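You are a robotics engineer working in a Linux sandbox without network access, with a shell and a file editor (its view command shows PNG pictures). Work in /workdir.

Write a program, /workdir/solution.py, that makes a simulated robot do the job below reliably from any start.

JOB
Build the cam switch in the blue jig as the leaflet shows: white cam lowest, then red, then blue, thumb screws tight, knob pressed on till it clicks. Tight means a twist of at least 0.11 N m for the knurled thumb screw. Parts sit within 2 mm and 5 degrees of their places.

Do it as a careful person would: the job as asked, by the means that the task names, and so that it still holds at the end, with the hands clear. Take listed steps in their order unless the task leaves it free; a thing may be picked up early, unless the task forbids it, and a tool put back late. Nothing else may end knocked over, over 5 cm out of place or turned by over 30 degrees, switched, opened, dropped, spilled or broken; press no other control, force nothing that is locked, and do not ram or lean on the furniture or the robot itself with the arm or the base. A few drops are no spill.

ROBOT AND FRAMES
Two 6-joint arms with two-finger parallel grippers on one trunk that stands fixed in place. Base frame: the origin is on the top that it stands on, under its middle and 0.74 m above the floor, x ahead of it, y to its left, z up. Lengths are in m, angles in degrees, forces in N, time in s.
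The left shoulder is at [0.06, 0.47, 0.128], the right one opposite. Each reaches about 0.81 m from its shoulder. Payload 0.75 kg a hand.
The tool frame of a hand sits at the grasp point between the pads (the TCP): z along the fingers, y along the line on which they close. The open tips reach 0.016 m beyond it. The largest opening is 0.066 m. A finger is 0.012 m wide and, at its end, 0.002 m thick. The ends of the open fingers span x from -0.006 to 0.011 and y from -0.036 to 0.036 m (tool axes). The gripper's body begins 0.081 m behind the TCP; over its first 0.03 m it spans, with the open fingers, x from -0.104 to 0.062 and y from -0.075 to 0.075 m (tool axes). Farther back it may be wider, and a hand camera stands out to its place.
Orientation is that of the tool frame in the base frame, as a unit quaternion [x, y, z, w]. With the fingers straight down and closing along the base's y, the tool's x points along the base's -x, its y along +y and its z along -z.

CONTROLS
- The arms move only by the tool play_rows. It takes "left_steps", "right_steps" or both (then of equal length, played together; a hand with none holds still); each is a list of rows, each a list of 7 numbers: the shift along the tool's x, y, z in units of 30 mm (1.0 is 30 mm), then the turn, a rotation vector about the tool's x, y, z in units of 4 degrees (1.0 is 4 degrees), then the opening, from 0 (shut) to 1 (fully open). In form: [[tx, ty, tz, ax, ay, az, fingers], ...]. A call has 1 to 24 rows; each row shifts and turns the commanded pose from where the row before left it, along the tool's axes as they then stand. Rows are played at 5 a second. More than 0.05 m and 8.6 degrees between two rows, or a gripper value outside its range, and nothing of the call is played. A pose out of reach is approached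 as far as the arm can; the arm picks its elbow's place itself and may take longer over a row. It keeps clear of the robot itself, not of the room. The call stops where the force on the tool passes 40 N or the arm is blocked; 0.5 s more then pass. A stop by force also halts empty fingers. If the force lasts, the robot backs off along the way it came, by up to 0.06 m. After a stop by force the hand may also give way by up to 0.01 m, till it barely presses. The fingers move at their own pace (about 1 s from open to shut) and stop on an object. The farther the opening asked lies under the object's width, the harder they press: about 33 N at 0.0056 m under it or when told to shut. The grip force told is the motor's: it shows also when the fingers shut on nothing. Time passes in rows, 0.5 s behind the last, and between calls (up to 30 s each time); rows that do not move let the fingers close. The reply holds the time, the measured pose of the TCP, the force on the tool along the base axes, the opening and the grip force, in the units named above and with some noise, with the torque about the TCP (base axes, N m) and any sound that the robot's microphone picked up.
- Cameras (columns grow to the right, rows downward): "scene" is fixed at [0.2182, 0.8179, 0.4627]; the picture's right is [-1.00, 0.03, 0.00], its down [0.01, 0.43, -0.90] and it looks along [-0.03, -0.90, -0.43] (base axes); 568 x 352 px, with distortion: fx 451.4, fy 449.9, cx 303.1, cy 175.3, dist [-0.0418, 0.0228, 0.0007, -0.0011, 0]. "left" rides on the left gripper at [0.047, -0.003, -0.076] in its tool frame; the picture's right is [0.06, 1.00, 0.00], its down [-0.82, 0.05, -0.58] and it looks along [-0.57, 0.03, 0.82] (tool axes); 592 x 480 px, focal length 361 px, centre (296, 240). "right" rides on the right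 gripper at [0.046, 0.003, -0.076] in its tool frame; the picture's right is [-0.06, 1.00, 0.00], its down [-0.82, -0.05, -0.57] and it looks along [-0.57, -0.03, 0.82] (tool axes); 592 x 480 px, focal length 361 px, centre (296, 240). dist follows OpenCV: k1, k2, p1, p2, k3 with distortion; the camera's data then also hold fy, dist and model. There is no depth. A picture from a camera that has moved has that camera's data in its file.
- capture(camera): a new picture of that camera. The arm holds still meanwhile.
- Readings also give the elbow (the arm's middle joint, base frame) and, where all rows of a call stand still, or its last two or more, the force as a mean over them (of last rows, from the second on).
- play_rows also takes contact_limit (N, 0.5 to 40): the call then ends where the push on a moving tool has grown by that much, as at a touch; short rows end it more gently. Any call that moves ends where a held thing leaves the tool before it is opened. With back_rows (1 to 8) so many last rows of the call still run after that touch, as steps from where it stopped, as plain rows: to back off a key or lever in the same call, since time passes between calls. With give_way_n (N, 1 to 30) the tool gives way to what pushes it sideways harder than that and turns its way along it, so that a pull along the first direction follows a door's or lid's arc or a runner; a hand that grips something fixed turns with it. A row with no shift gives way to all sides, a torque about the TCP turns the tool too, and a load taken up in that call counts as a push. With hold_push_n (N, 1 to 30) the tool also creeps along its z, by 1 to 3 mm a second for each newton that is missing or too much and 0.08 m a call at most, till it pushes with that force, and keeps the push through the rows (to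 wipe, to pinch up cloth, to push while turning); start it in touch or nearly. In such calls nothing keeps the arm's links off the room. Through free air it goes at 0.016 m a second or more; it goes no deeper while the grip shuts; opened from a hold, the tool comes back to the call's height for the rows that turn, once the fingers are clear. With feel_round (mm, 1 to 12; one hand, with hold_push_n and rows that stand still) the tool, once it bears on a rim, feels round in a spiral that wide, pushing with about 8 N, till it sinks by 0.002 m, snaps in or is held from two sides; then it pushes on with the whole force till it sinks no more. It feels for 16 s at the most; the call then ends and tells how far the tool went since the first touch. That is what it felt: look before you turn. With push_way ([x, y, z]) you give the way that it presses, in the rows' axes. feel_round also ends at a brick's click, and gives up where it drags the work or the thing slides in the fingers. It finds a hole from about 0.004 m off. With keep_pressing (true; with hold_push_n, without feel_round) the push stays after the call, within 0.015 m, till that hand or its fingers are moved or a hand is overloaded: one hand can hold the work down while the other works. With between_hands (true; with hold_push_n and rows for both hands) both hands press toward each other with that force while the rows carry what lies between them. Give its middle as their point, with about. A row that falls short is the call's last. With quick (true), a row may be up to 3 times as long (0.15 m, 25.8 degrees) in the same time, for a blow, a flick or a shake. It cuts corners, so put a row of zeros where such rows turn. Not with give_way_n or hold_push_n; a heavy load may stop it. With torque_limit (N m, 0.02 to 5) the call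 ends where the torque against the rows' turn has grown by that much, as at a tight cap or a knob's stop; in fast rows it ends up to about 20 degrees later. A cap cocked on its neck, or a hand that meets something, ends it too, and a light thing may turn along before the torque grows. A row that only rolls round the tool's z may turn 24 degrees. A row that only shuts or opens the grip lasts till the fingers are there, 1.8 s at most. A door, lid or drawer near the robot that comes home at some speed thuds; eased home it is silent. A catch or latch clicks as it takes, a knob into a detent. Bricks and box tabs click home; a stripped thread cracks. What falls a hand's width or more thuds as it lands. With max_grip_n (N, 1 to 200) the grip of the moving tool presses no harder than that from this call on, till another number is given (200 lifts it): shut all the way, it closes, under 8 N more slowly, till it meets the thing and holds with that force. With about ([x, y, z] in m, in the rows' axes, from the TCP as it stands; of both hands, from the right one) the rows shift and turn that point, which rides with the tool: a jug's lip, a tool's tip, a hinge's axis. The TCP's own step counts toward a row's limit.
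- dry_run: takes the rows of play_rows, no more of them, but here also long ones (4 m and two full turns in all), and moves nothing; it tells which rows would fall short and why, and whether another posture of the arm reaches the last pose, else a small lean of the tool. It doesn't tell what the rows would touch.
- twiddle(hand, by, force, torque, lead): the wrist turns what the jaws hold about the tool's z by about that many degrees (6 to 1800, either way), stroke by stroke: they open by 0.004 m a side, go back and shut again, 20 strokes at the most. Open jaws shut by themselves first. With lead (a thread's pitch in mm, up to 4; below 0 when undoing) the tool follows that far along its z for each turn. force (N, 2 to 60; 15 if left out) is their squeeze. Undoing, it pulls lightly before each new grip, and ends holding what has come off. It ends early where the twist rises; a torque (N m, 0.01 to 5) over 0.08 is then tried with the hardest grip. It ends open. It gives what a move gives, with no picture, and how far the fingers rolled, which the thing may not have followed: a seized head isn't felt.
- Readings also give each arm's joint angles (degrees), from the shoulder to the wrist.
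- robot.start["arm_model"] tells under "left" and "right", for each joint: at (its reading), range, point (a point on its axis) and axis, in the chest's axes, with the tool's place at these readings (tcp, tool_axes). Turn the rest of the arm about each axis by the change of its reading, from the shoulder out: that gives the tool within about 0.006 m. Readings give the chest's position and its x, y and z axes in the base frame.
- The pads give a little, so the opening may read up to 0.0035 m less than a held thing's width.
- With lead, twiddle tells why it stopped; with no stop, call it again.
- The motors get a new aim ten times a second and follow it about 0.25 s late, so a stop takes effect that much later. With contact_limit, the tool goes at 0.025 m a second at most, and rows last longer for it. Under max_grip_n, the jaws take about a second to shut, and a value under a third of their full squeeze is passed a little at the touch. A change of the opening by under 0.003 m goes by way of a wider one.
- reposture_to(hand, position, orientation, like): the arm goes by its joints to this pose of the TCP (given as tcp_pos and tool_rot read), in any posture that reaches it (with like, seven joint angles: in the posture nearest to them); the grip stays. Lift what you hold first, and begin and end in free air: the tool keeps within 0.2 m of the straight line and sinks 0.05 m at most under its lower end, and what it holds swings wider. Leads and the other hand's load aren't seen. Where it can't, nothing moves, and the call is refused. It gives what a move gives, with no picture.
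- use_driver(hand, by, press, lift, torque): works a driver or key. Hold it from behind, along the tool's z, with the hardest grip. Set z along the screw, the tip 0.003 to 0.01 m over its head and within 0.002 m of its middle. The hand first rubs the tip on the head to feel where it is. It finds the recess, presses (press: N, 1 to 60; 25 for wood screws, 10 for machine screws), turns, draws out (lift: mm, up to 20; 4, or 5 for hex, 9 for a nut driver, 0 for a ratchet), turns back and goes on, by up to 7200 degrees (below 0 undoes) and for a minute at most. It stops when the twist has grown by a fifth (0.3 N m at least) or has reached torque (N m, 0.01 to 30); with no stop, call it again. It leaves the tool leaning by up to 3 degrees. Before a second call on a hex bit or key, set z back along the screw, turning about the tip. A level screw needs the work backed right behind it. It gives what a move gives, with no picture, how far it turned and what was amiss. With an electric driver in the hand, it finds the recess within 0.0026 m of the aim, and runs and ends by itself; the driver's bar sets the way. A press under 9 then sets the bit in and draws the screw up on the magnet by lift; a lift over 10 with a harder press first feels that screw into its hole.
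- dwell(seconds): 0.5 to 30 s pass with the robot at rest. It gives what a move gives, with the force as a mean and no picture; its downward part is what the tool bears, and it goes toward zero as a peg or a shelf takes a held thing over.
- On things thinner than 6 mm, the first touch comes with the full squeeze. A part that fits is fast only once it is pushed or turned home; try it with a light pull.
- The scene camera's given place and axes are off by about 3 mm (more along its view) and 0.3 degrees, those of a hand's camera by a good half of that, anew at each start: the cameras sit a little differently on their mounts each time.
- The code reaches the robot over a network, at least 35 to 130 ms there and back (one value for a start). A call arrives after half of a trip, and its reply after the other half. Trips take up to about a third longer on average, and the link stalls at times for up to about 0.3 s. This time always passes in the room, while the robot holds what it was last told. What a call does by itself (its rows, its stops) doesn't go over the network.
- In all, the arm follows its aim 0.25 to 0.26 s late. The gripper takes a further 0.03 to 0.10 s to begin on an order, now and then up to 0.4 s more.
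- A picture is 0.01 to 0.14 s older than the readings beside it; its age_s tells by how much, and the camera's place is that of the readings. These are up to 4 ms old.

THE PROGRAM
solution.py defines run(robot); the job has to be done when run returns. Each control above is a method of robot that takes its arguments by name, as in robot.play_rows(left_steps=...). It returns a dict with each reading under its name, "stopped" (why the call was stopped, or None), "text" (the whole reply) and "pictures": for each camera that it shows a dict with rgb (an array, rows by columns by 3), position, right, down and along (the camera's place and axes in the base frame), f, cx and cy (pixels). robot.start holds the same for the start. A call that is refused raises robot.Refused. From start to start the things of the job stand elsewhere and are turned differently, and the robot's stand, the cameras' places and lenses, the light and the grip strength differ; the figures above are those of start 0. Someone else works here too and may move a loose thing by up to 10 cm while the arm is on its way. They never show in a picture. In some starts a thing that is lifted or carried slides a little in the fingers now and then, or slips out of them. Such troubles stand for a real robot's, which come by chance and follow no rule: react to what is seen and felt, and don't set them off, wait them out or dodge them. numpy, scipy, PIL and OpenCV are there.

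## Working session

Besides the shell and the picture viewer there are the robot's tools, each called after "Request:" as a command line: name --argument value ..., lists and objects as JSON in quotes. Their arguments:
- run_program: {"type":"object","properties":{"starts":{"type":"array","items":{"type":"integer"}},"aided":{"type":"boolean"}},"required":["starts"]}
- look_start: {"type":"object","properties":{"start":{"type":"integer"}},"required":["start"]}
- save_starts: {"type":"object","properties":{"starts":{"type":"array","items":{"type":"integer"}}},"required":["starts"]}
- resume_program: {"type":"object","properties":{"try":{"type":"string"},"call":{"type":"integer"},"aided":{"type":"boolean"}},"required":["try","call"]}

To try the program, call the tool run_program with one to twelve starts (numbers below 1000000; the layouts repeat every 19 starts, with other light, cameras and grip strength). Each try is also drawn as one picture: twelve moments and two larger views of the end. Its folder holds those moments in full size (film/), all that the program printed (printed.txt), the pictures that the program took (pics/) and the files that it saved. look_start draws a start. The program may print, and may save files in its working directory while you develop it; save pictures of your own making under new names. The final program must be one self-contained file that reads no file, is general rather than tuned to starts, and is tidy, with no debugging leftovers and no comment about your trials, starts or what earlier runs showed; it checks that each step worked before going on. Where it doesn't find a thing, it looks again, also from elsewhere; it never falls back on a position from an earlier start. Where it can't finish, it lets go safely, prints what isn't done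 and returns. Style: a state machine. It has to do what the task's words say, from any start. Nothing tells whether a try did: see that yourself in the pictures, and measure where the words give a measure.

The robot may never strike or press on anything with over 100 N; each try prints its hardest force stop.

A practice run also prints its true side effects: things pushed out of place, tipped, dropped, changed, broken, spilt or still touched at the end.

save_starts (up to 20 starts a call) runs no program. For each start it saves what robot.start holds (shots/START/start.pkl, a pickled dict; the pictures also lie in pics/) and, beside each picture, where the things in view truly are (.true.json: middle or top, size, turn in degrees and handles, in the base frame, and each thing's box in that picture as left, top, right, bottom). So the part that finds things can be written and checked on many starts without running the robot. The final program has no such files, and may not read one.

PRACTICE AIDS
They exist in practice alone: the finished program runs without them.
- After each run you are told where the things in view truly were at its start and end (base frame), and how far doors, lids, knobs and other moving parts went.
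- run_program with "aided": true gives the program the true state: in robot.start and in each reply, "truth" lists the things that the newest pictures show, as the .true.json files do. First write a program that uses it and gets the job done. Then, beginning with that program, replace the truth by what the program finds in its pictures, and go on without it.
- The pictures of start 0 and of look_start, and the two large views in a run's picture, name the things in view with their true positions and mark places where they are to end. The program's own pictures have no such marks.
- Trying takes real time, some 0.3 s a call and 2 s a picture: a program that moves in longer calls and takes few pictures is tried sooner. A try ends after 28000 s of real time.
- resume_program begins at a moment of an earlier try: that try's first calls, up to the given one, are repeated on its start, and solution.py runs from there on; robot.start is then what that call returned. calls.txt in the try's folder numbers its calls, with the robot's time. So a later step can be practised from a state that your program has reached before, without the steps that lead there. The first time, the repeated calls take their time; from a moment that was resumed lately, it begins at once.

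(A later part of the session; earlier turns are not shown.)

```bash
cd /workdir; cat rp.py; ls runs/034_start48 runs/034_start48/pics | head -20; cat runs/034_start48/pics/$(ls runs/034_start48/pics | grep json | sed -n 20p) | head -c 900; for s in 48 80 89; do echo; echo == $s; grep capture runs/034_start$s/calls.txt | awk '{printf "%d:%s@%d ", NR,$1,$2}' | cut -c1-2600; done
```

```text
"""perception replay of a run without notes: R=Replay('028_start65'); R.view('218')"""
from an import *
def note_view(*a): pass
class Fake:
    Refused=KeyError
class Replay:
    def __init__(s,run):
        s.run=run; f=Fake(); f.start=pickle.load(open(f'shots/{run.split("start")[1]}/start.pkl','rb')); s.b=b=Builder(f)
        s.nominal={a.hand:inverse(Picture(f.start['pictures'][a.hand]).told)@a.told_tool() for a in b.arms}
        s.files=sorted((x for x in glob.glob(f'runs/{run}/pics/*.png') if '/000' not in x),key=lambda f:int(os.path.basename(f).split('_')[0]))
        V=[s.view(x) for x in s.files[:10]]; B=b.bench; B.find_jig(V); rough=len(B.calibration.sightings); k=10
        for hand in ('left','right'):
            good=0
            while good<2 and hand in s.files[k]: V.append(s.view(s.files[k])); good+=B.find_empty_jig(V[-1]); k+=1
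        del B.calibration.sightings[:rough]; B.calibration.solve(4); B.find_jig(V[:10]); s.V=V; s.k=k
    def view(s,fn,opening=66):
        if '/' not in str(fn): fn=glob.glob(f'runs/{s.run}/pics/{int(fn):03d}_*.png')[0]
        d=json.load(open(fn[:-4]+'.json')); d['rgb']=cv2.imread(fn)[...,::-1]; a=s.b.arms['right' in fn]
        v=View(d,a.model,joints_for(a.model.shoulder,Picture(d).told@s.nominal[a.hand]),a.mount,opening); v.number=os.path.basename(fn)[:-4]; return v
    def show(s,names):
        print('  ',[(t.name,t.pose[:2,3].round().tolist(),{k:int(v) for k,v in t.votes.items()}) for t in s.b.bench.things if t.name in names])
runs/034_start48:
calls.txt
film
film.png
pics
printed.txt
solution.py

runs/034_start48/pics:
000_left.json
000_left.png
000_right.json
000_right.png
000_scene.json
000_scene.png
007_left.json
007_left.png
009_left.json
009_left.png
011_left.json
{"position": [0.0576, 0.1846, 0.1274], "right": [0.9373, -0.3464, -0.0382], "down": [-0.2664, -0.783, 0.5621], "along": [-0.2247, -0.5167, -0.8262], "f": 360.9, "cx": 296.0, "cy": 240.0, "age_s": 0.035}
== 48
1:6@7 2:8@9 3:10@11 4:12@12 5:14@15 6:16@16 7:18@18 8:20@19 9:22@21 10:24@24 11:33@38 12:36@41 13:42@53 14:45@56 15:53@98 16:55@104 17:60@110 18:63@113 19:65@115 20:70@118 21:79@127 22:84@131 23:86@139 24:90@144 25:93@148 26:95@149 27:105@159 28:108@162 29:111@170 30:114@179 31:119@186 32:121@190 33:125@194 34:128@198 35:130@199 36:139@206 37:147@214 38:156@227 39:165@241 40:168@247 41:172@251 42:175@254 43:177@255 44:179@256 45:188@265 46:196@278 47:205@293 48:207@297 49:214@304 50:217@307 51:219@308 52:226@316 53:231@319 54:238@327 55:240@328 56:247@335 57:249@336 58:256@344 59:263@348 60:267@353 61:269@354 62:271@355 63:278@362 64:302@387 65:304@394 66:308@398 67:311@401 68:313@402 69:316@404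 70:323@412 71:332@418 72:337@421 73:347@432 74:352@434 75:354@440 76:359@445 77:362@449 78:364@450 79:371@455 80:381@465 81:389@476 82:394@481 83:399@486 84:402@491 85:405@495 86:408@500 87:411@503 88:414@506 89:417@509 90:420@512 91:426@522 92:429@528 93:435@543 94:438@546 95:444@557 96:450@569 97:453@572 98:459@579 99:462@585 100:468@596 101:474@606 102:477@612 103:480@618 104:483@624 105:491@637 106:494@640 107:497@644 108:500@649 109:503@652 110:506@655 111:509@659 112:512@662 113:515@666 114:518@669 115:521@671 116:524@676 117:530@686 118:536@698 119:542@707 120:545@713 121:548@720 122:551@725 123:554@731 124:557@737 125:560@744 126:563@750 127:571@762 128:574@765 129:577@768 130:580@773 131:583@777 132:586@780 133:589@783 134:592@787 135:595@791 136:598@795 137:604@805 138:607@812 139:613@825 140:619@835 141:625@846 142:628@850 143:635@862 144:638@867 145:641@873 146:644@879 147:647@886 148:650@891 149:658@905 150:662@911 151:665@915 152:668@920 153:671@923 154:674@926 155:677@930 156:680@933 157:683@937 158:686@940 159:689@943 160:692@947 161:698@957 162:704@970 163:710@979 164:713@985 165:716@993 166:719@998 167:722@1005 168:725@1011 169:728@1018 170:731@1024 171:739@1035 172:742@1039 173:745@1042 174:748@1048 175:751@1051 176:754@1054 177:757@1057 178:760@1061 179:763@1065 180:766@1068 181:769@1072 182:772@1075 183:775@1078 184:781@1089 185:784@1096 186:787@1102 187:790@1109 188:793@1114 189:796@1120 190:799@1126 191:802@1133 192:805@1139 193:813@1150 194:816@1154 195:819@1157 196:822@1162 197:825@1166 198:828@1169 199:831@1172 200:834@1175 201:837@1179 202:840@1182 203:843@1185 204:846@1190 205:853@1202 206:859@1214 207:865@1223 208:868@1229 209:871@1237 210:874@1242 211:877@1249 212:880@1254 213:883@1262 214:886@1268 215:895@1283 216:898@1288 217:901@1291 218:904@1297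 219:907@1300 220:910@1303 221:913@1306 222:916@1310 223:919@1314 224:922@1317 225:925

== 80
1:6@7 2:8@9 3:10@11 4:12@13 5:14@16 6:16@17 7:18@19 8:20@21 9:22@23 10:24@25 11:33@41 12:36@44 13:44@58 14:47@61 15:56@105 16:65@119 17:67@125 18:71@130 19:74@133 20:76@134 21:82@139 22:86@142 23:95@153 24:103@164 25:108@168 26:114@176 27:117@183 28:120@186 29:123@192 30:126@196 31:129@199 32:132@203 33:135@206 34:138@210 35:141@213 36:144@217 37:147@220 38:150@225 39:156@235 40:159@239 41:167@253 42:170@258 43:173@262 44:176@269 45:179@273 46:182@276 47:185@280 48:188@284 49:191@288 50:194@293 51:197@296 52:200@299 53:203@304 54:209@314 55:212@321 56:215@329 57:218@334 58:221@339 59:224@346 60:227@350 61:230@356 62:233@365 63:241@374 64:244@378 65:247@382 66:250@387 67:253@391 68:256@394 69:259@398 70:262@401 71:265@405 72:268@408 73:271@411 74:274@414 75:277@419 76:283@429 77:286@432 78:289@439 79:292@448 80:295@451 81:298@457 82:301@464 83:304@467 84:307@473 85:315@488 86:318@492 87:321@495 88:324@501 89:327@504 90:330@508 91:333@511 92:336@514 93:339@518 94:342@521 95:345@525 96:348@528 97:351@532 98:357@542 99:360@545 100:363@552 101:366@559 102:369@563 103:372@568 104:375@576 105:378@579 106:381@585 107:389@601 108:392@606 109:395@609 110:398@615 111:401@619 112:404@622 113:407@625 114:410@628 115:413@633 116:416@636 117:419@639 118:422@642 119:425@646 120:431@656 121:434@660 122:437@667 123:440@675 124:443@679 125:446@684 126:449@691 127:452@695 128:455@701 129:463@716 130:466@722 131:469@725 132:472@731 133:475@735 134:478@738 135:481@741 136:484@744 137:487@749 138:490@752 139:493@755 140:496@758 141:499@762 142:505@772 143:508@776 144:511@782 145:514@790 146:517@793 147:520@798 148:523@806 149:526@809 150:529@815 151:537@830 152:541@838 153:544@841 154:547@847 155:550@850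 156:553@854 157:556@857 158:559@860 159:562@865 160:565@867 161:568@871 162:571@874 163:574@878 164:580@888 165:583@892 166:586@898 167:589@907 168:592@911 169:595@916 170:598@924 171:601@927 172:604@933 173:613@954 174:617@961 175:620@965 176:623@970 177:626@974 178:629@977 179:632@981 180:635@984 181:638@988 182:641@991 183:644@995 184:647@998 185:650@1002 186:656@1012 187:659@1015 188:662@1022 189:665@1031 190:668@1034 191:671@1040 192:674@1048 193:677@1051 194:680@1057 195:688@1072 196:691@1075 197:694@1079 198:697@1085 199:700@1088 200:703@1092 201:706@1095 202:709@1098 203:712@1103 204:715@1105 205:718@1109 206:721@1112 207:724@1116 208:730@1126 209:733@1130 210:736@1136 211:739@1145 212:742@1148 213:745@1153 214:748@1161 215:751@1164 216:754@1170 217:763@1188 218:766@1192 219:769@1196 220:772@1202 221:775@1205 222:778@1209 223:781@1212 224:784@1215 225:787@1220 226:790@

== 89
1:6@7 2:8@9 3:10@11 4:12@12 5:14@15 6:16@16 7:18@18 8:20@19 9:22@21 10:24@24 11:33@38 12:36@41 13:43@54 14:46@57 15:55@100 16:57@106 17:61@110 18:64@113 19:66@115 20:68@116 21:77@125 22:85@129 23:87@135 24:91@139 25:94@143 26:96@144 27:101@148 28:111@157 29:116@161 30:118@165 31:122@169 32:125@173 33:127@174 34:129@175 35:136@180 36:139@182 37:148@190 38:153@196 39:156@201 40:160@205 41:163@208 42:165@210 43:174@219 44:180@228 45:183@232 46:189@238 47:193@245 48:195@247 49:198@249 50:208@259 51:213@264 52:215@271 53:221@277 54:224@280 55:226@282 56:228@283 57:238@292 58:246@304 59:248@309 60:253@314 61:256@317 62:258@319 63:265@324 64:274@332 65:283@347 66:286@352 67:291@357 68:294@360 69:296@362 70:304@370 71:312@382 72:314@386 73:319@391 74:322@395 75:324@397 76:331@402 77:341@412 78:384@430 79:386@433 80:392@440 81:396@450 82:398@451 83:401@453 84:411@464 85:419@479 86:423@502 87:425@506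 88:445@527 89:450@533 90:452@537 91:456@541 92:459@545 93:461@546 94:469@552 95:478@561 96:482@573 97:485@579 98:488@584 99:491@591 100:494@597 101:497@601 102:500@609 103:503@615 104:506@622 105:509@628 106:512@635 107:515@642 108:518@649 109:525@664 110:528@668 111:531@674 112:534@681 113:537@686 114:540@692 115:543@696 116:546@703 117:549@709 118:555@721 119:558@726 120:561@736 121:564@742 122:567@748 123:570@756 124:573@759 125:576@769 126:579@776 127:582@784 128:585@790 129:588@797 130:591@804 131:594@811 132:601@826 133:604@831 134:607@837 135:610@843 136:613@847 137:616@854 138:619@858 139:622@864 140:625@870 
```

Request:
save_starts --starts '[48,80,89]'

```text
shots/48: start.pkl, pics/000_scene.true.json, pics/000_right.true.json, pics/000_left.true.json
shots/80: start.pkl, pics/000_scene.true.json, pics/000_right.true.json, pics/000_left.true.json
shots/89: start.pkl, pics/000_scene.true.json, pics/000_right.true.json, pics/000_left.true.json
```

```bash
cd /workdir && cat > pk.py <<'E'
"""pk.py run out cols width calls...: raw pictures, upright"""
import sys,glob,cv2,numpy as np
run,out,cols,w=sys.argv[1],sys.argv[2],int(sys.argv[3]),int(sys.argv[4]); ims=[]
for k in sys.argv[5:]:
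    f=glob.glob(f'runs/{run}/pics/{int(k)+1:03d}_*.png')[0]; im=cv2.resize(cv2.imread(f)[::-1,::-1],(w,w*480//592),interpolation=cv2.INTER_AREA); im=(255*(im/255.)**0.75).astype(np.uint8)
    cv2.putText(im,f.split('/')[-1][:-4],(4,16),0,.5,(0,0,255),1,cv2.LINE_AA); ims.append(im)
ims+=[0*ims[0]]*(-len(ims)%cols); cv2.imwrite(out,np.vstack([np.hstack(ims[i:i+cols]) for i in range(0,len(ims),cols)]))
E
python pk.py 034_start48 v/a.png 4 420 302 308 311 316 323 332 337 347 352 354 359 364 371 381 389 394; python pk.py 034_start80 v/b.png 4 420 86 95 103 108 114 117 120 123; python pk.py 034_start89 v/c.png 4 420 419 423 425 445 450 452 456 461 469 478 482 485
```

```text
Traceback (most recent call last):
  File "/workdir/pk.py", line 5, in <module>
    f=glob.glob(f'runs/{run}/pics/{int(k)+1:03d}_*.png')[0]; im=cv2.resize(cv2.imread(f)[::-1,::-1],(w,w*480//592),interpolation=cv2.INTER_AREA); im=(255*(im/255.)**0.75).astype(np.uint8)
      ~~~~~~~~~~~~~~~~~~~~~~~~~~~~~~~~~~~~~~~~~~~~~~~~~~^^^
IndexError: list index out of range
Traceback (most recent call last):
  File "/workdir/pk.py", line 5, in <module>
    f=glob.glob(f'runs/{run}/pics/{int(k)+1:03d}_*.png')[0]; im=cv2.resize(cv2.imread(f)[::-1,::-1],(w,w*480//592),interpolation=cv2.INTER_AREA); im=(255*(im/255.)**0.75).astype(np.uint8)
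      ~~~~~~~~~~~~~~~~~~~~~~~~~~~~~~~~~~~~~~~~~~~~~~~~~~^^^
IndexError: list index out of range
Traceback (most recent call last):
  File "/workdir/pk.py", line 5, in <module>
    f=glob.glob(f'runs/{run}/pics/{int(k)+1:03d}_*.png')[0]; im=cv2.resize(cv2.imread(f)[::-1,::-1],(w,w*480//592),interpolation=cv2.INTER_AREA); im=(255*(im/255.)**0.75).astype(np.uint8)
      ~~~~~~~~~~~~~~~~~~~~~~~~~~~~~~~~~~~~~~~~~~~~~~~~~~^^^
IndexError: list index out of range
```

View /workdir/v/a.png

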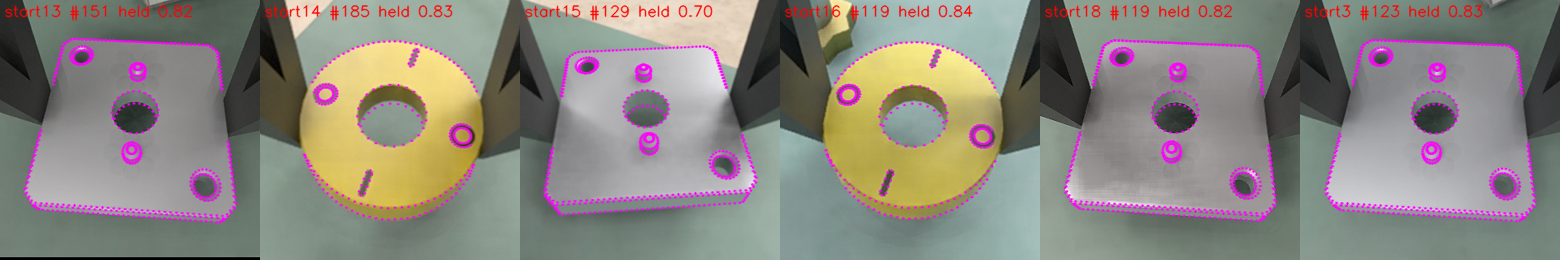

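View /workdir/v/b.png

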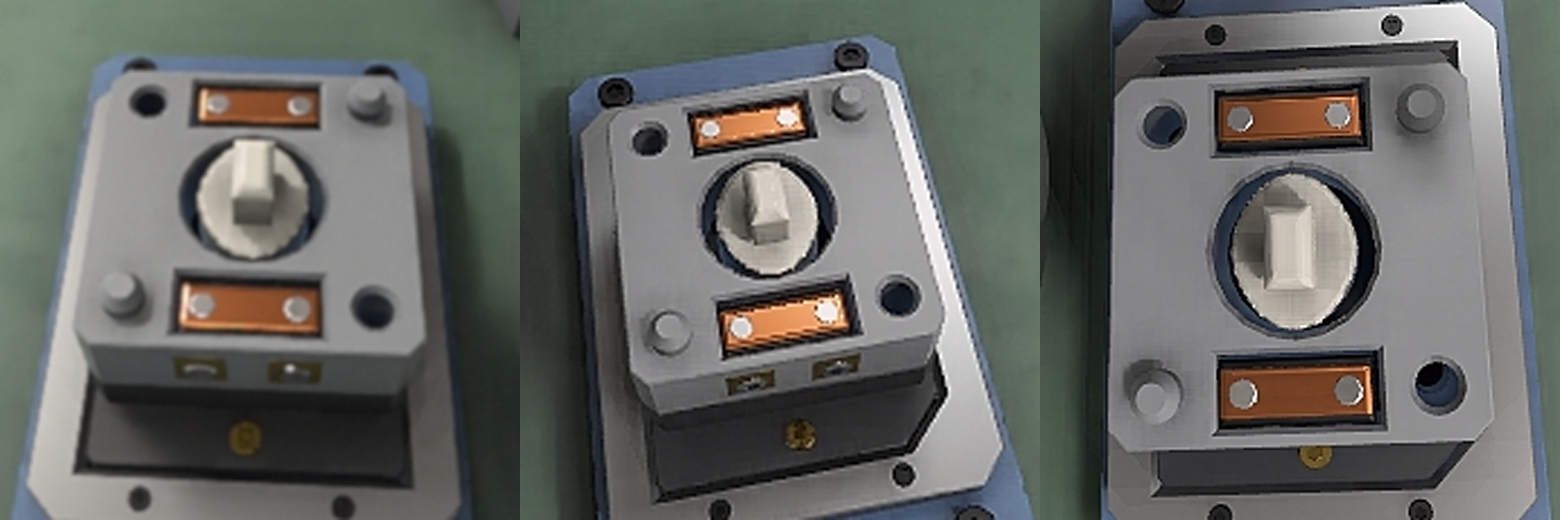

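View /workdir/v/c.png

```text
The path /workdir/v/c.png does not exist. Please provide a valid path.
```

```bash
cd /workdir; ls runs/034_start80/pics | head -40 | tr '\n' ' '; echo; cat rp.py; cat pk.py; cat runs/034_start80/printed.txt | tail -5; cat runs/034_start48/printed.txt | tail -5; cat runs/034_start89/printed.txt | tail -5
```

```text
000_left.json 000_left.png 000_right.json 000_right.png 000_scene.json 000_scene.png 007_left.json 007_left.png 009_left.json 009_left.png 012_left.json 012_left.png 014_left.json 014_left.png 016_left.json 016_left.png 019_right.json 019_right.png 021_right.json 021_right.png 023_right.json 023_right.png 026_right.json 026_right.png 028_right.json 028_right.png 040_left.json 040_left.png 043_left.json 043_left.png 054_right.json 054_right.png 057_right.json 057_right.png 069_right.json 069_right.png 081_left.json 081_left.png 084_left.json 084_left.png 
"""perception replay of a run without notes: R=Replay('028_start65'); R.view('218')"""
from an import *
def note_view(*a): pass
class Fake:
    Refused=KeyError
class Replay:
    def __init__(s,run):
        s.run=run; f=Fake(); f.start=pickle.load(open(f'shots/{run.split("start")[1]}/start.pkl','rb')); s.b=b=Builder(f)
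        s.nominal={a.hand:inverse(Picture(f.start['pictures'][a.hand]).told)@a.told_tool() for a in b.arms}
        s.files=sorted((x for x in glob.glob(f'runs/{run}/pics/*.png') if '/000' not in x),key=lambda f:int(os.path.basename(f).split('_')[0]))
        V=[s.view(x) for x in s.files[:10]]; B=b.bench; B.find_jig(V); rough=len(B.calibration.sightings); k=10
        for hand in ('left','right'):
            good=0
            while good<2 and hand in s.files[k]: V.append(s.view(s.files[k])); good+=B.find_empty_jig(V[-1]); k+=1
        del B.calibration.sightings[:rough]; B.calibration.solve(4); B.find_jig(V[:10]); s.V=V; s.k=k
    def view(s,fn,opening=66):
        if '/' not in str(fn): fn=glob.glob(f'runs/{s.run}/pics/{int(fn):03d}_*.png')[0]
        d=json.load(open(fn[:-4]+'.json')); d['rgb']=cv2.imread(fn)[...,::-1]; a=s.b.arms['right' in fn]
        v=View(d,a.model,joints_for(a.model.shoulder,Picture(d).told@s.nominal[a.hand]),a.mount,opening); v.number=os.path.basename(fn)[:-4]; return v
    def show(s,names):
        print('  ',[(t.name,t.pose[:2,3].round().tolist(),{k:int(v) for k,v in t.votes.items()}) for t in s.b.bench.things if t.name in names])
"""pk.py run out cols width calls...: raw pictures, upright"""
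import sys,glob,cv2,numpy as np
run,out,cols,w=sys.argv[1],sys.argv[2],int(sys.argv[3]),int(sys.argv[4]); ims=[]
for k in sys.argv[5:]:
    f=glob.glob(f'runs/{run}/pics/{int(k)+1:03d}_*.png')[0]; im=cv2.resize(cv2.imread(f)[::-1,::-1],(w,w*480//592),interpolation=cv2.INTER_AREA); im=(255*(im/255.)**0.75).astype(np.uint8)
    cv2.putText(im,f.split('/')[-1][:-4],(4,16),0,.5,(0,0,255),1,cv2.LINE_AA); ims.append(im)
ims+=[0*ims[0]]*(-len(ims)%cols); cv2.imwrite(out,np.vstack([np.hstack(ims[i:i+cols]) for i in range(0,len(ims),cols)]))
Not done: deck, bridge, bridge, white cam, deck, bridge, bridge, red cam, deck, bridge, bridge, blue cam, housing, star wheel, plate, screw, screw, dial ring, knob
Not done: bridge, bridge, red cam, deck, bridge, bridge, blue cam, housing, star wheel, plate, screw, screw, dial ring, knob
Not done: bridge, blue cam, housing, star wheel, plate, screw, screw, dial ring, knob
```

```bash
cd /workdir; cat src/job.py
```

```text
# ---------------------------------------------------------------- the job

Plan = namedtuple('Plan', 'cost arm thing hold opening seat')
Turning = namedtuple('Turning', 'screw tight')
SURVEY = [(25, 290, 25), (55, 370, 0), (85, 290, 0), (100, 170, 0), (55, 200, 10)]
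SPOTS = [np.array([x, y, 0.0]) for x in (10, 150, 290) for y in (-330, -210, -90, 90, 210, 330)]
FARTHEST = 420
ATTEMPTS, PATIENCE = 12, 1500
HEAD_WIDTH, HEAD_OPENING = 15.6, 20.2
RUN_DOWN, HOME, TIGHT = 2110, 2600, 0.11
TURNINGS = [[Turning(0, False)], [Turning(1, True), Turning(0, True), Turning(1, True)]]
JUST_TAKEN = np.array([2, 0.4, 0.6, 0.01, 0.01, 0.02])
STEADY = np.array([1, 0.3, 0.25, 0.005, 0.005, 0.01])
SLID = np.array([4, 0.4, 4, 0.012, 0.12, 0.02])


def hovering(pick):
    """From where the hand looks at what it is about to take."""
    return raised(pick, 17) @ pose((0, 0, -28))


def lookout(arm, angle, reach, turn):
    """From where a hand looks over the table, so many degrees inward and mm away from its shoulder."""
    heading = -arm.side * np.radians(angle)
    position = arm.model.shoulder * (1, 1, 0) + (reach * np.cos(heading), reach * np.sin(heading), 190)
    return nudged(hanging(position, heading - arm.side * np.radians(turn)), [0, 0, 0, 0, 0.21, 0])


def crowding(room):
    """The cost of having only so many mm of room."""
    return 0.0 if room > 10 else 0.5 * (10 - room) + 4 * max(0, 4 - room) + 15 * max(0, 2 - room)


def strain(arm, tool):
    """The cost of a posture: an arm stretched, a wrist turned far, or the hand close to the mast."""
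    joints = arm.model.joints(tool)
    if joints is None:
        return np.inf
    told, roll = links(arm.model.shoulder, joints - arm.lags.mean(0))[0], np.degrees(abs(joints[5]))
    room = clearance(np.array([carry(place, OPEN_HAND) for place in (tool, told)]), BODY).min()
    stretch = max(0.0, 60 - np.degrees(joints[2])) / 3
    return stretch + max(0.0, roll - 45) / 15 + max(0.0, roll - 150) + crowding(room - 2) if room > -2 else np.inf


class Screw:
    """A thumb screw in its hole, and by how many degrees the fingers have turned it."""

    def __init__(self, seat):
        self.seat, self.turned = seat, 0.0


class Builder:
    """The state machine: each state does one thing, checks it and returns the next state."""

    def __init__(self, robot):
        self.link = Link(robot)
        self.arms = [Arm(self.link, hand) for hand in ('left', 'right')]
        self.bench = Bench([arm.model for arm in self.arms])
        self.views, self.failed, self.screws, self.turnings = [], [], [], []
        self.plan = self.held = self.target = self.seat = self.centre = self.rolls = None
        self.last_seen, self.handled = np.array([150.0, 0.0, 0.0]), False
        self.attempts = self.hitches = self.searches = self.last_success = 0

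    def run(self):
        state = self.survey
        while state is not None:
            note_state(self, state)  #dev
            try:
                state = state()
            except (self.link.robot.Refused, ValueError, ArithmeticError, cv2.error):
                note('refused', traceback.format_exc()[-400:])  #dev
                state = self.after_failure(state)

    def after_failure(self, state):
        """Where to go on when a call was refused or a picture could not be worked out."""
        self.attempts += 1
        for arm in self.arms:
            arm.sure_of_aim = False
        if state in (self.give_up, self.finish):
            return None
        if self.is_stuck() or not self.bench.things:
            return self.give_up
        return self.choose if self.held is None else self.mend

    def succeed(self):
        self.attempts, self.failed, self.handled, self.last_success = 0, [], False, self.link.reading['time']

    def is_stuck(self):
        return self.attempts > ATTEMPTS or self.link.reading['time'] > self.last_success + PATIENCE

    @property
    def step(self):
        return STEPS[len(self.bench.built)]

    # -- getting about

    def way(self, arm, goal, onward=()):
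        """A route to a pose, and through others after it, that the robot would follow; or None."""
        if not arm.sure_of_aim:
            arm.regain_aim()
        points = hand_points(max(arm.opening(), arm.grip))
        if self.held is not None and arm is self.plan.arm:
            points = np.vstack([points, carry(self.held, SHAPES[self.step.name].points[::5])])
        beyond = [arm.model.joints(place) for place in onward]
        if any(joints is None for joints in beyond):
            return None
        tried = routes(arm, goal, points, self.bench.obstacles(), self.bench.ground)
        return next((path for path in tried if arm.allows(path + beyond)), None)

    def travel(self, arm, goal):
        path = self.way(arm, goal)
        return path is not None and arm.follow(path, 40, 1)

    def park(self, arm):
        goal = hanging((290, 450 * arm.side, 200), 0)
        for rise in (np.clip(175 - arm.tool()[2, 3], 5, 50), 30):
            if np.linalg.norm((arm.tool() - goal)[:3, 3]) > 40:
                arm.move(raised(arm.tool(), rise), 20)
                self.travel(arm, goal)

    def make_way(self, arm):
        for other in self.arms:
            if other is not arm:
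                self.park(other)

    def visit(self, arm, point, back=45, height=150, turn=0):
        """Takes a hand to where its camera has a point in view; tells whether it got there."""
        toward = point - arm.model.shoulder
        heading = np.arctan2(toward[1], toward[0]) + np.radians(turn)
        goal = hanging((point[0], point[1], height), heading) @ pose((back, 0, 0))
        return goal[0, 3] < FARTHEST and self.travel(arm, goal)

    def view_of(self, point, turn=0):
        """A view of a point from the nearer hand that gets there, or None."""
        for arm in sorted(self.arms, key=lambda arm: np.linalg.norm(point - arm.model.shoulder)):
            self.make_way(arm)
            if any(self.visit(arm, point, back, 140 + point[2] / 2, turn) for back in (45, 80, 115)):
                return arm.look()
        return None

    # -- planning

    def room_at(self, pick, thing, opening):
        return clearance(carry(pick, hand_points(round(opening))), self.bench.obstacles(thing, pick))

    def plans_with(self, cost, arm, thing, hold):
        """Plans that take a thing in this way, one for each way round that it fits its seat."""
        step, pick = self.step, thing.pose @ hold.taking
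        cost += strain(arm, pick)
        if cost > 300 or any(arm.model.joints(place) is None for place in (hovering(pick), raised(pick, 65))):
            return
        openings = [min(hold.span + spare, FULL_OPENING) for spare in (12, 7)]
        rooms = [crowding(self.room_at(pick, thing, opening)) + 3 * k for k, opening in enumerate(openings)]
        opening = openings[int(np.argmin(rooms))]
        cost += min(rooms) + min(30, self.bench.ground.intrusion(carry(pick, OPEN_HAND)) / 2)
        cost += 25 * sum(np.abs(gap(pick, other) / (15, 15, 15, 0.2, 0.2, 0.2)).max() < 1 for other in self.failed)
        if min(rooms) > 100:
            return
        if hold.makeshift:
            yield Plan(cost, arm, thing, hold, opening, None)
            return
        for extra, seat in self.seats(arm, hold.keeping, hold.width):
            yield Plan(cost + extra, arm, thing, hold, opening, seat)

    def seats(self, arm, keeping, width):
        """The ways round that the part fits its seat and the arm gets it there, each with its cost."""
        step = self.step
        standing = [obstacle for name, place in self.bench.stack()
                    if name == 'screw' or name == 'star wheel' and step.name == 'screw'
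                    for obstacle in obstacles_of(name, place, name == 'star wheel')]
        for turn in {'foot': (0,), 'screw': range(0, 360, 30)}.get(step.name, (0, 180)):
            seat = upright(step.seat, np.radians(turn))
            put = self.bench.jig @ seat @ keeping
            cost = strain(arm, put) + strain(arm, raised(put, step.mouth + 26))
            cost += crowding(clearance(carry(put, hand_points(width + 8)), standing))
            if cost < 200:
                yield cost, seat

    def plans(self, things):
        """Ways to take one of these things, the cheapest first; those by the mast or the growing stack go early."""
        options, waiting = [], []
        for arm, thing in product(self.arms, things):
            reach, from_jig, from_mast = (np.linalg.norm(thing.pose[:2, 3] - point[:2])
                                          for point in (arm.model.shoulder, self.bench.jig[:3, 3], 0 * Z))
            cost = reach / 40 + min(from_jig, 130) / 4 + 2.5 * np.clip(from_mast - 95, 0, 25)
            holds = rescue_holds(thing.name, thing.pose) if thing.astray else []
            holds += holds_for(thing.name) * (not thing.astray or tip_of(thing.pose) < 6)
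            options += [(cost + hold.cost, arm, thing, hold) for hold in holds]
        for option in sorted(options, key=lambda option: option[0]):
            while waiting and waiting[0].cost < option[0] + 5:
                yield waiting.pop(0)
            waiting = sorted(waiting + list(self.plans_with(*option)), key=lambda plan: plan.cost)
        yield from waiting

    def first_feasible(self, plans):
        """The cheapest plan that the robot would follow; each pose is asked about only once."""
        answers = {}

        def reachable(arm, *poses):
            key = (arm.hand, poses[-1].round(2).tobytes())
            if key not in answers:
                self.make_way(arm)
                answers[key] = self.way(arm, poses[0], poses[1:]) is not None
            return answers[key]

        for plan in plans:
            pick = plan.thing.pose @ plan.hold.taking
            if len(answers) > 100:
                break
            if reachable(plan.arm, hovering(pick), raised(pick, 17), pick):
                put = None if plan.hold.makeshift else self.bench.jig @ plan.seat @ plan.hold.keeping
                if put is None or reachable(plan.arm, raised(put, self.step.mouth + 25), put):
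                    return plan
        return None

    def free_places(self, arm):
        """Poses of the tool that put the held part on bare table, the handiest first."""
        name, obstacles, found = self.step.name, self.bench.obstacles() + BODY, []
        rest = resting(name, inverse(self.held), self.target)
        points = np.vstack([OPEN_HAND, carry(self.held, SHAPES[name].points[::5])])
        for x, y, turn in product(range(60, 340, 35), range(-330, 340, 35), np.radians(range(0, 360, 30))):
            place = upright((x, y, 0), turn) @ rest
            tool = place @ inverse(self.held)
            if self.bench.ground.is_bare(np.array([x, y])) and math.hypot(x, y) > 130 and arm.model.joints(tool) is not None:
                placed = carry(tool, points)
                cost = np.linalg.norm((tool - arm.tool())[:2, 3]) / 15 + strain(arm, tool) + self.bench.ground.intrusion(placed)
                if 45 < tip_of(rest) < 110:
                    next_pick = holding_at(carry(place, CORES[name] * Z), math.degrees(math.atan2(*-place[1::-1, 2])), -45)
                    cost += min(strain(arm, next_pick), 60) + crowding(clearance(carry(next_pick, OPEN_HAND), obstacles) - 8)
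                found.append((cost + 2 * max(0.0, 25 - clearance(placed, obstacles)), tool))
        return [tool for _, tool in sorted(found, key=lambda entry: entry[0])[:25]]

    # -- seeing

    def fit_held(self, view, spread=STEADY):
        """Brings the held part's pose in the hand up to date; tells whether it was seen."""
        members, guess = [(SHAPES[self.step.name], np.eye(4))], inverse(view.mount) @ self.held
        axes = np.kron(np.eye(2), self.held[:3, :3])
        tight, loose = (axes.T @ np.diag(1 / np.square(sizes)) @ axes for sizes in (spread, SLID))
        fit = best_of(fit_edges(view, members, guess, tight, (), (5, 3, 2), start)
                      for start in (guess, slide(view, members, guess, 8)[1]))
        moved = np.linalg.norm(gap(guess, fit.place)[:3]) > (0.5 if spread is STEADY else 2.5)
        if moved or fit.score < 0.6:
            tipped = [inverse(view.mount) @ pose((0, 0, 12 + down), rotation_of(Y * tip)) @ pose((0, 0, -12)) @ self.held
                      for down, tip in product((0, 3, 6), np.radians([0, 4, -4, 9, -9, 15, -15]))]
            other = best_of(fit_edges(view, members, guess, loose, (), (5, 3, 2), slide(view, members, start, 20)[1])
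                            for start in tipped)
            note('doubt', fit.score, other.score, gap(self.held, view.mount @ other.place))  #dev
            fit = other if other.score > fit.score + 0.02 + 0.5 * np.linalg.norm(gap(fit.place, other.place)[3:]) else fit
        if self.step.name == 'screw' and not self.plan.thing.astray:
            fit.place = tipped_screw(view, fit.place, guess, 1.3 if spread is STEADY else 0.3 * (spread is SLID))
        note_fit(view, 'held', members, fit, (), gap(guess, fit.place))  #dev
        if fit.score > 0.5 and (spread is not STEADY or np.linalg.norm(gap(guess, fit.place)[:3]) > 0.5):
            self.held = view.mount @ fit.place
        return fit.score > 0.45

    def sight_seat(self):
        """Looks at the held part and the stack together; the seat's pose as this arm reckons it, or None."""
        view = self.plan.arm.look()
        if not self.holding() or not self.fit_held(view):
            return None
        blockers = [(SHAPES[self.step.name], inverse(view.mount) @ self.held)]
        stack = self.bench.find_stack(view, blockers)
        if stack.score < 0.35 and stack.count > 300:
            return None
        if stack.score < 0.42 or stack.count < 120:
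            stack.place = view.place(self.bench.jig)
        if not self.bench.wanted('plate'):
            stack = self.bench.find_top(view, stack, blockers)
        seat = view.camera() @ stack.place @ self.plan.seat
        if self.step.name == 'screw':
            seat = seat @ upright((0, 0, 0), yaw_of(inverse(seat) @ self.plan.arm.tool() @ self.held))
        return seat

    def fit_apart(self, view, place, doubt):
        """The fit of the part to be taken, when it stands in the holder or lies astray."""
        thing = self.plan.thing
        if thing.in_holder:
            return self.bench.find_screw(view, place)
        fit = fit_astray(view, thing.name, place, doubt * np.array([1, 1, 1, 0.005, 0.005, 0.005]), self.bench.scene(thing))
        note_fit(view, 'placed', [(SHAPES[thing.name], np.eye(4))], fit, (), gap(view.place(place), fit.place))  #dev
        fit.score *= overlap(thing.name, view.camera() @ fit.place, self.bench.scene(thing)) < 0.5
        return fit

    def holding(self):
        opening, hold = self.plan.arm.opening(), self.plan.hold
        if hold.makeshift:
            span = span_of(self.step.name, hold.taking)
            return max(3, span - 15 if self.step.name in LARGE else 0) < opening < span + 5
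< truncated lines 291-459 >
...p * straight) @ pick, np.eye(4), clear + 2 - straight):
            return self.let_go
        view = arm.look()
        if thing.astray:
            fit = self.fit_apart(view, self.target, 1)
        elif thing.in_holder:
            fit = best_fit(view, 'screw head', [view.place(self.target)], 3, np.array([3, 3, 0.5, 1e-3, 1e-3, 1e-3]))
        else:
            fit = best_fit(view, thing.name, [view.place(self.target)], 3, np.array([3, 3, 0.7, 0.006, 0.006, 0.05]))
        note_fit(view, 'near', [(SHAPES[thing.name], np.eye(4))], fit, (), gap(view.place(self.target), fit.place))  #dev
        if fit.score < 0.4:
            return self.let_go
        self.target = view.camera() @ fit.place
        pick = self.target @ hold.taking
        arm.settle(pose(up * straight) @ pick, over=clear - 3 - straight, within=1.1, turn=1.5, lean=1.2, tries=4)
        if not arm.settle(pose(up * straight) @ pick, within=2.2, turn=5, lean=3, tries=0):
            return self.let_go
        start, arc, self.handled = arm.joints(), arm.tool()[2, 3] - pick[2, 3] - (straight or -3), True
        arm.sink(start, pick[2, 3], arc=arc, pace=6, up=up)
        over = arm.tool()[2, 3] - pick[2, 3]
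        if 1.2 < over < 6 and arm.sure_of_aim:
            arm.sink(start, pick[2, 3] - min(over, 3), arc=arc, up=up)
        if arm.tool()[2, 3] - pick[2, 3] > 4:
            return self.let_go
        held, nominal = inverse(arm.tool()) @ self.target, inverse(hold.keeping)
        tipped = vector_of(held[:3, :3] @ nominal[:3, :3].T)[1]
        self.held = pose((held[0, 3], nominal[1, 3], held[2, 3]), rotation_of(Y * tipped) @ nominal[:3, :3])
        arm.set_grip(0)
        note('grip', arm.opening(), arm.reading('gripper_force'), gap(nominal, held))  #dev
        return self.lift if self.holding() else self.let_go

    def lift(self):
        """Lifts what the fingers hold, and lets go of it if it does not come."""
        arm, thing, before = self.plan.arm, self.plan.thing, self.plan.arm.tool()
        arm.move(pose(55 * self.target[:3, 2] if thing.in_holder else 25 * Z) @ before, 6 if thing.astray else 12, 1)
        if arm.tool()[2, 3] < before[2, 3] + 5:
            thing.misses += 1
            return self.let_go
        self.bench.things.remove(thing)
        if self.holding() and self.plan.hold.makeshift:
            return self.set_down
        return self.bring if self.holding() and self.fit_held(arm.look(), JUST_TAKEN) else self.mend

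    def let_go(self):
        """Leaves the part where it lies, to try another way."""
        arm = self.plan.arm
        self.failed.append(self.target @ self.plan.hold.taking)
        self.held = None
        arm.set_grip(self.plan.opening)
        arm.move(hovering(arm.tool()), 10)
        return self.choose

    # -- states: placing

    def bring(self):
        """Carries the part to its seat, the way round that suits how it now lies in the hand."""
        arm, keeping, seat = self.plan.arm, inverse(self.held), None
        for _, way_round in sorted(self.seats(arm, keeping, self.plan.hold.width), key=lambda entry: entry[0]):
            put = self.bench.jig @ way_round @ keeping
            path = self.way(arm, raised(put, self.step.mouth + 22), [put])
            if path is not None:
                self.plan = self.plan._replace(seat=way_round)
                seat = self.sight_seat() if arm.follow(path, 40, 1) else None
                break
        if seat is None or not arm.poise(raised(seat, self.step.mouth - 1), self.held, 10):
            return self.mend
        return self.align

    def align(self):
        """Looks and corrects till the part hangs over its seat; after misses it aims a little aside."""
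        arm = self.plan.arm
        aside = 0.9 * (self.hitches > 1) * np.array([np.cos(2.4 * self.hitches), np.sin(2.4 * self.hitches), 0])
        for _ in range(5):
            self.seat = self.sight_seat()
            if self.seat is None:
                return self.mend
            goal = raised(self.seat, self.step.mouth - 1) @ pose(aside)
            if arm.settle(goal, self.held, 2.5, 0.65, 0.8, 1.0, 0):
                break
            arm.settle(goal, self.held, 4)
        return self.insert if self.holding() and arm.settle(goal, self.held, 0, 2, 3, 3, 0) else self.mend

    def insert(self):
        """Lowers the part in small steps, and backs off if it stops short of its seat."""
        arm, step = self.plan.arm, self.step
        start, level = arm.joints(), self.seat[2, 3]
        lowest = carry(inverse(self.held), [(-3, 0, TIP), (9, 0, TIP)])[:, 2].min()
        floor = {'bridge': step.mouth - lowest, 'screw': 9, 'knob': 5}.get(step.name, 0)
        arc = (arm.tool() @ self.held)[2, 3] - level - step.mouth + 3
        depths = np.linspace(step.mouth - 3, floor - 2.5, int((step.mouth - floor) / 5) + 2)
        self.link.sounds = ''
        for depth in np.r_[depths[:-1][:3], depths[4:-1:2], depths[-1]]:
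            arm.sink(start, level + depth, self.held, arc)
            height = (arm.tool() @ self.held)[2, 3] - level
            if height > depth + 4.5 or not self.holding():
                break
        note('inserted', height, floor)  #dev
        if not self.holding():
            return self.mend
        if height < floor + 2.5:
            return self.press if step.name == 'knob' else self.release
        self.hitches += 1
        arm.move(raised(arm.tool(), step.mouth + 8 - height), 8)
        if self.hitches > 6 or not arm.poise(raised(self.seat, step.mouth - 1), self.held, 10):
            return self.mend
        if step.name == 'screw':
            self.fit_held(arm.look(), SLID)
        return self.align

    def has_clicked(self):
        return 'snap' in self.link.sounds or 'click' in self.link.sounds

    def press(self):
        """Presses the knob on till it clicks."""
        arm = self.plan.arm
        for force in (22, 28, 30, 30):
            if not self.has_clicked():
                arm.play([arm.aim] * 12, hold_push_n=force)
                arm.aim, arm.sure_of_aim = arm.told_tool(), False
                note('press', self.link.sounds, (arm.tool() @ self.held)[2, 3])  #dev
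        if not self.has_clicked():
            print('The knob was pressed on, but was not heard to click.')
        return self.release

    def withdraw(self, opening):
        """Opens the fingers and takes the hand up to where it sees what it held."""
        arm = self.plan.arm
        if arm.sure_of_aim:
            arm.play(arm.aims([arm.command_for(arm.joints(), np.zeros(6))], 5))
        arm.set_grip(opening)
        self.held = None
        arm.move(raised(arm.tool(), 26), 8)
        arm.grip = FULL_OPENING
        for back in (40, 20, 0):
            path = arm.line(raised(arm.tool(), max(28, 18 - back * arm.tool()[2, 0])) @ pose((back, 0, 0)))
            if path and arm.allows(path):
                arm.follow(path, 15, 1)
                break

    def release(self):
        self.withdraw(self.plan.hold.width + (6 if self.step.name == 'screw' else 8))
        return self.check

    def check(self):
        """Counts the part as built if a picture shows it in its seat; a screw stands proud till it is turned."""
        name, seat = self.step.name, self.plan.seat
        self.last_seen = (self.bench.jig @ seat)[:3, 3]
        if self.is_seated(name, seat, 9 * (name == 'screw')):
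            self.bench.built.append((name, seat))
            self.succeed()
            if name == 'screw':
                self.screws.append(Screw(levelled(seat, seat[2, 3])))
                self.turnings = list(TURNINGS[len(self.screws) - 1])
        return self.choose

    # -- states: tightening

    def reach_head(self):
        """Sets a hand's fingers, straight down, round the head of the screw that is to be turned."""
        seat, plans = self.screws[self.turnings[0].screw].seat, []
        for arm, heading in product(self.arms, np.radians(range(0, 360, 20))):
            hold = hanging((0, 0, 96 + TIP), heading)
            tool = self.bench.jig @ seat @ hold
            if all(arm.model.joints(raised(tool, by)) is not None for by in (0, 40)):
                cost = strain(arm, tool) - min(clearance(carry(tool, OPEN_HAND), BODY), 70) / 4 + 6 * (arm is not self.plan.arm)
                plans.append(Plan(cost, arm, None, Hold(0, HEAD_WIDTH, HEAD_WIDTH, hold, hold, False), HEAD_OPENING + 1.5, seat))
        for self.plan in sorted(plans, key=lambda plan: plan.cost):
            arm, tool = self.plan.arm, self.bench.jig @ seat @ self.plan.hold.taking
            self.make_way(arm)
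            if self.way(arm, raised(tool, 36), [tool]) is not None and self.travel(arm, raised(tool, 36)):
                break
        else:
            return self.give_up
        arm.grip = self.plan.opening
        arm.poise(tool, np.eye(4), 22)
        note_truth(self)  #dev
        view = arm.look()
        stack = self.bench.find_stack(view)
        tool = (view.camera() @ stack.place if stack.score > 0.42 else self.bench.jig) @ seat @ self.plan.hold.taking
        arm.settle(tool, over=15, within=0.7, turn=3, lean=1.2)
        start = arm.joints()
        for by in (10, 5, 1.5):
            arm.sink(start, tool[2, 3] + by, arc=25)
            if arm.tool()[2, 3] > tool[2, 3] + by + 4.5:
                return self.leave_head
        self.target = pose(tool[:3, 3], arm.tool()[:3, :3])
        self.centre, self.rolls = arm.command_for(arm.model.joints(self.target), np.zeros(6))[:5], arm.free_roll()
        return self.run_down

    def take_head(self, angle):
        """Opens the fingers, rolls them back to an angle and shuts them on the head; tells whether they hold it."""
        arm = self.plan.arm
        arm.set_grip(HEAD_OPENING)
        off = (arm.tool() - self.target)[:3, 3]
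        if not arm.sure_of_aim:
            arm.regain_aim()
        elif np.linalg.norm(off[:2]) > 1.8 or abs(off[2]) > 2.5:
            self.centre += np.clip(0.4 * (arm.model.joints(self.target) - arm.joints())[:5], -0.003, 0.003)
        arm.play(arm.aims([np.r_[self.centre, arm.joints()[5]]], 5))
        return arm.roll(angle, 23, torque_limit=0.3) and arm.set_grip(0) and self.holding()

    def stroke(self, length, pace, torque=0.3):
        """Takes the head and turns it by so many degrees at most; tells whether it resisted, or None if it was not held."""
        arm, screw = self.plan.arm, self.screws[self.turnings[0].screw]
        middle, half = np.mean(self.rolls), min(np.ptp(self.rolls), np.radians(length)) / 2
        if not self.take_head(middle - half):
            return None
        before = arm.joints()[5]
        arm.roll(middle + half, pace, torque_limit=torque)
        screw.turned += max(np.degrees(arm.joints()[5] - before), 20)
        note('stroke', arm.reading('gripper_force'), torque, np.degrees(arm.joints()[5] - before), (arm.tool() - self.target)[:3, 3], arm.opening(), arm.reading('wrist_torque')[2], (self.link.reading['stopped'] or '')[30:55], self.turnings[0].screw, screw.turned)  #dev
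        return 'torque' in (self.link.reading['stopped'] or '')

    def run_down(self):
        """Turns the screw in with long strokes till its head is just clear of the plate, which one tight screw would tip."""
        turning = self.turnings[0]
        screw = self.screws[turning.screw]
        while screw.turned < RUN_DOWN - 20:
            if self.stroke(RUN_DOWN - screw.turned, 18) is None:
                return self.leave_head
        if turning.tight:
            return self.tighten
        self.turnings.pop(0)
        self.succeed()
        return self.leave_head

    def tighten(self):
        """Turns the screw home in short strokes, till it is felt to resist and seen to be down."""
        screw = self.screws[self.turnings[0].screw]
        for _ in range(max(3, int((HOME - screw.turned) / 60))):
            if self.stroke(60, 10) is None:
                return self.leave_head
        felt = [self.stroke(55, 2.5, TIGHT) for _ in range(2)]
        if not all(felt) and not (any(felt) and self.stroke(55, 2.5, TIGHT)):
            if screw.turned < 2 * HOME:
                return self.tighten
            print('A thumb screw was turned far enough to be tight, but was not felt to resist.')
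        self.stroke(30, 8, 0.5)
        self.withdraw(HEAD_OPENING)
        if self.is_seated('screw', screw.seat, 0.7):
            self.turnings.pop(0)
            self.succeed()
        return self.choose

    def leave_head(self):
        self.withdraw(HEAD_OPENING)
        return self.choose

    # -- states: when something is amiss

    def mend(self):
        """After a hitch on the way: goes on if the part is still held well."""
        arm = self.plan.arm
        self.hitches += 1
        self.last_seen = (arm.tool() @ self.held)[:3, 3]
        arm.set_grip(0)
        if arm.opening() < 3:
            self.withdraw(self.plan.hold.width + 8)
            seat = self.plan.seat
            over_seat = seat is not None and math.dist(self.last_seen[:2], (self.bench.jig @ seat)[:2, 3]) < 20
            return self.check if over_seat else self.choose
        arm.move(raised(arm.tool(), 10), 8, 1)
        hopeful = self.hitches < (14 if self.step.name == 'screw' else 6) and not self.plan.hold.makeshift
        if hopeful and self.holding() and self.fit_held(arm.look(), SLID):
            return self.bring
        return self.set_down if self.hitches > 1 else self.mend

    def put_on_table(self):
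        """Stands the held part on a free spot; tells whether it did."""
        arm = self.plan.arm
        in_reach = (tool for tool in self.free_places(arm) if self.way(arm, raised(tool, 30), [tool]) is not None)
        for tool in islice(in_reach, 3):
            if self.travel(arm, raised(tool, 30)):
                start = arm.joints()
                for by in (14, 7, 2, -2):
                    arm.sink(start, tool[2, 3] + by, arc=0)
                    if arm.tool()[2, 3] > tool[2, 3] + by + 3.5:
                        break
                self.last_seen = (tool @ self.held)[:3, 3]
                if tip_of(tool @ self.held) < 10:
                    self.bench.expect(self.step.name, levelled(tool @ self.held))
                self.withdraw(arm.opening() + 12)
                return True
        return False

    def set_down(self):
        """Puts the part down, to take it anew."""
        self.failed.append(self.target @ self.plan.hold.taking)
        return self.choose if self.put_on_table() else self.give_up

    def give_up(self):
        undone = ['tightening the screws'] * bool(self.turnings) + [step.name for step in STEPS[len(self.bench.built):]]
        print('Not done:', ', '.join(undone))
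        if self.held is not None and not self.put_on_table():
            self.withdraw(FULL_OPENING)
        return self.finish

    def finish(self):
        for arm in self.arms:
            self.park(arm)
        return None


def run(robot):
    Builder(robot).run()
```

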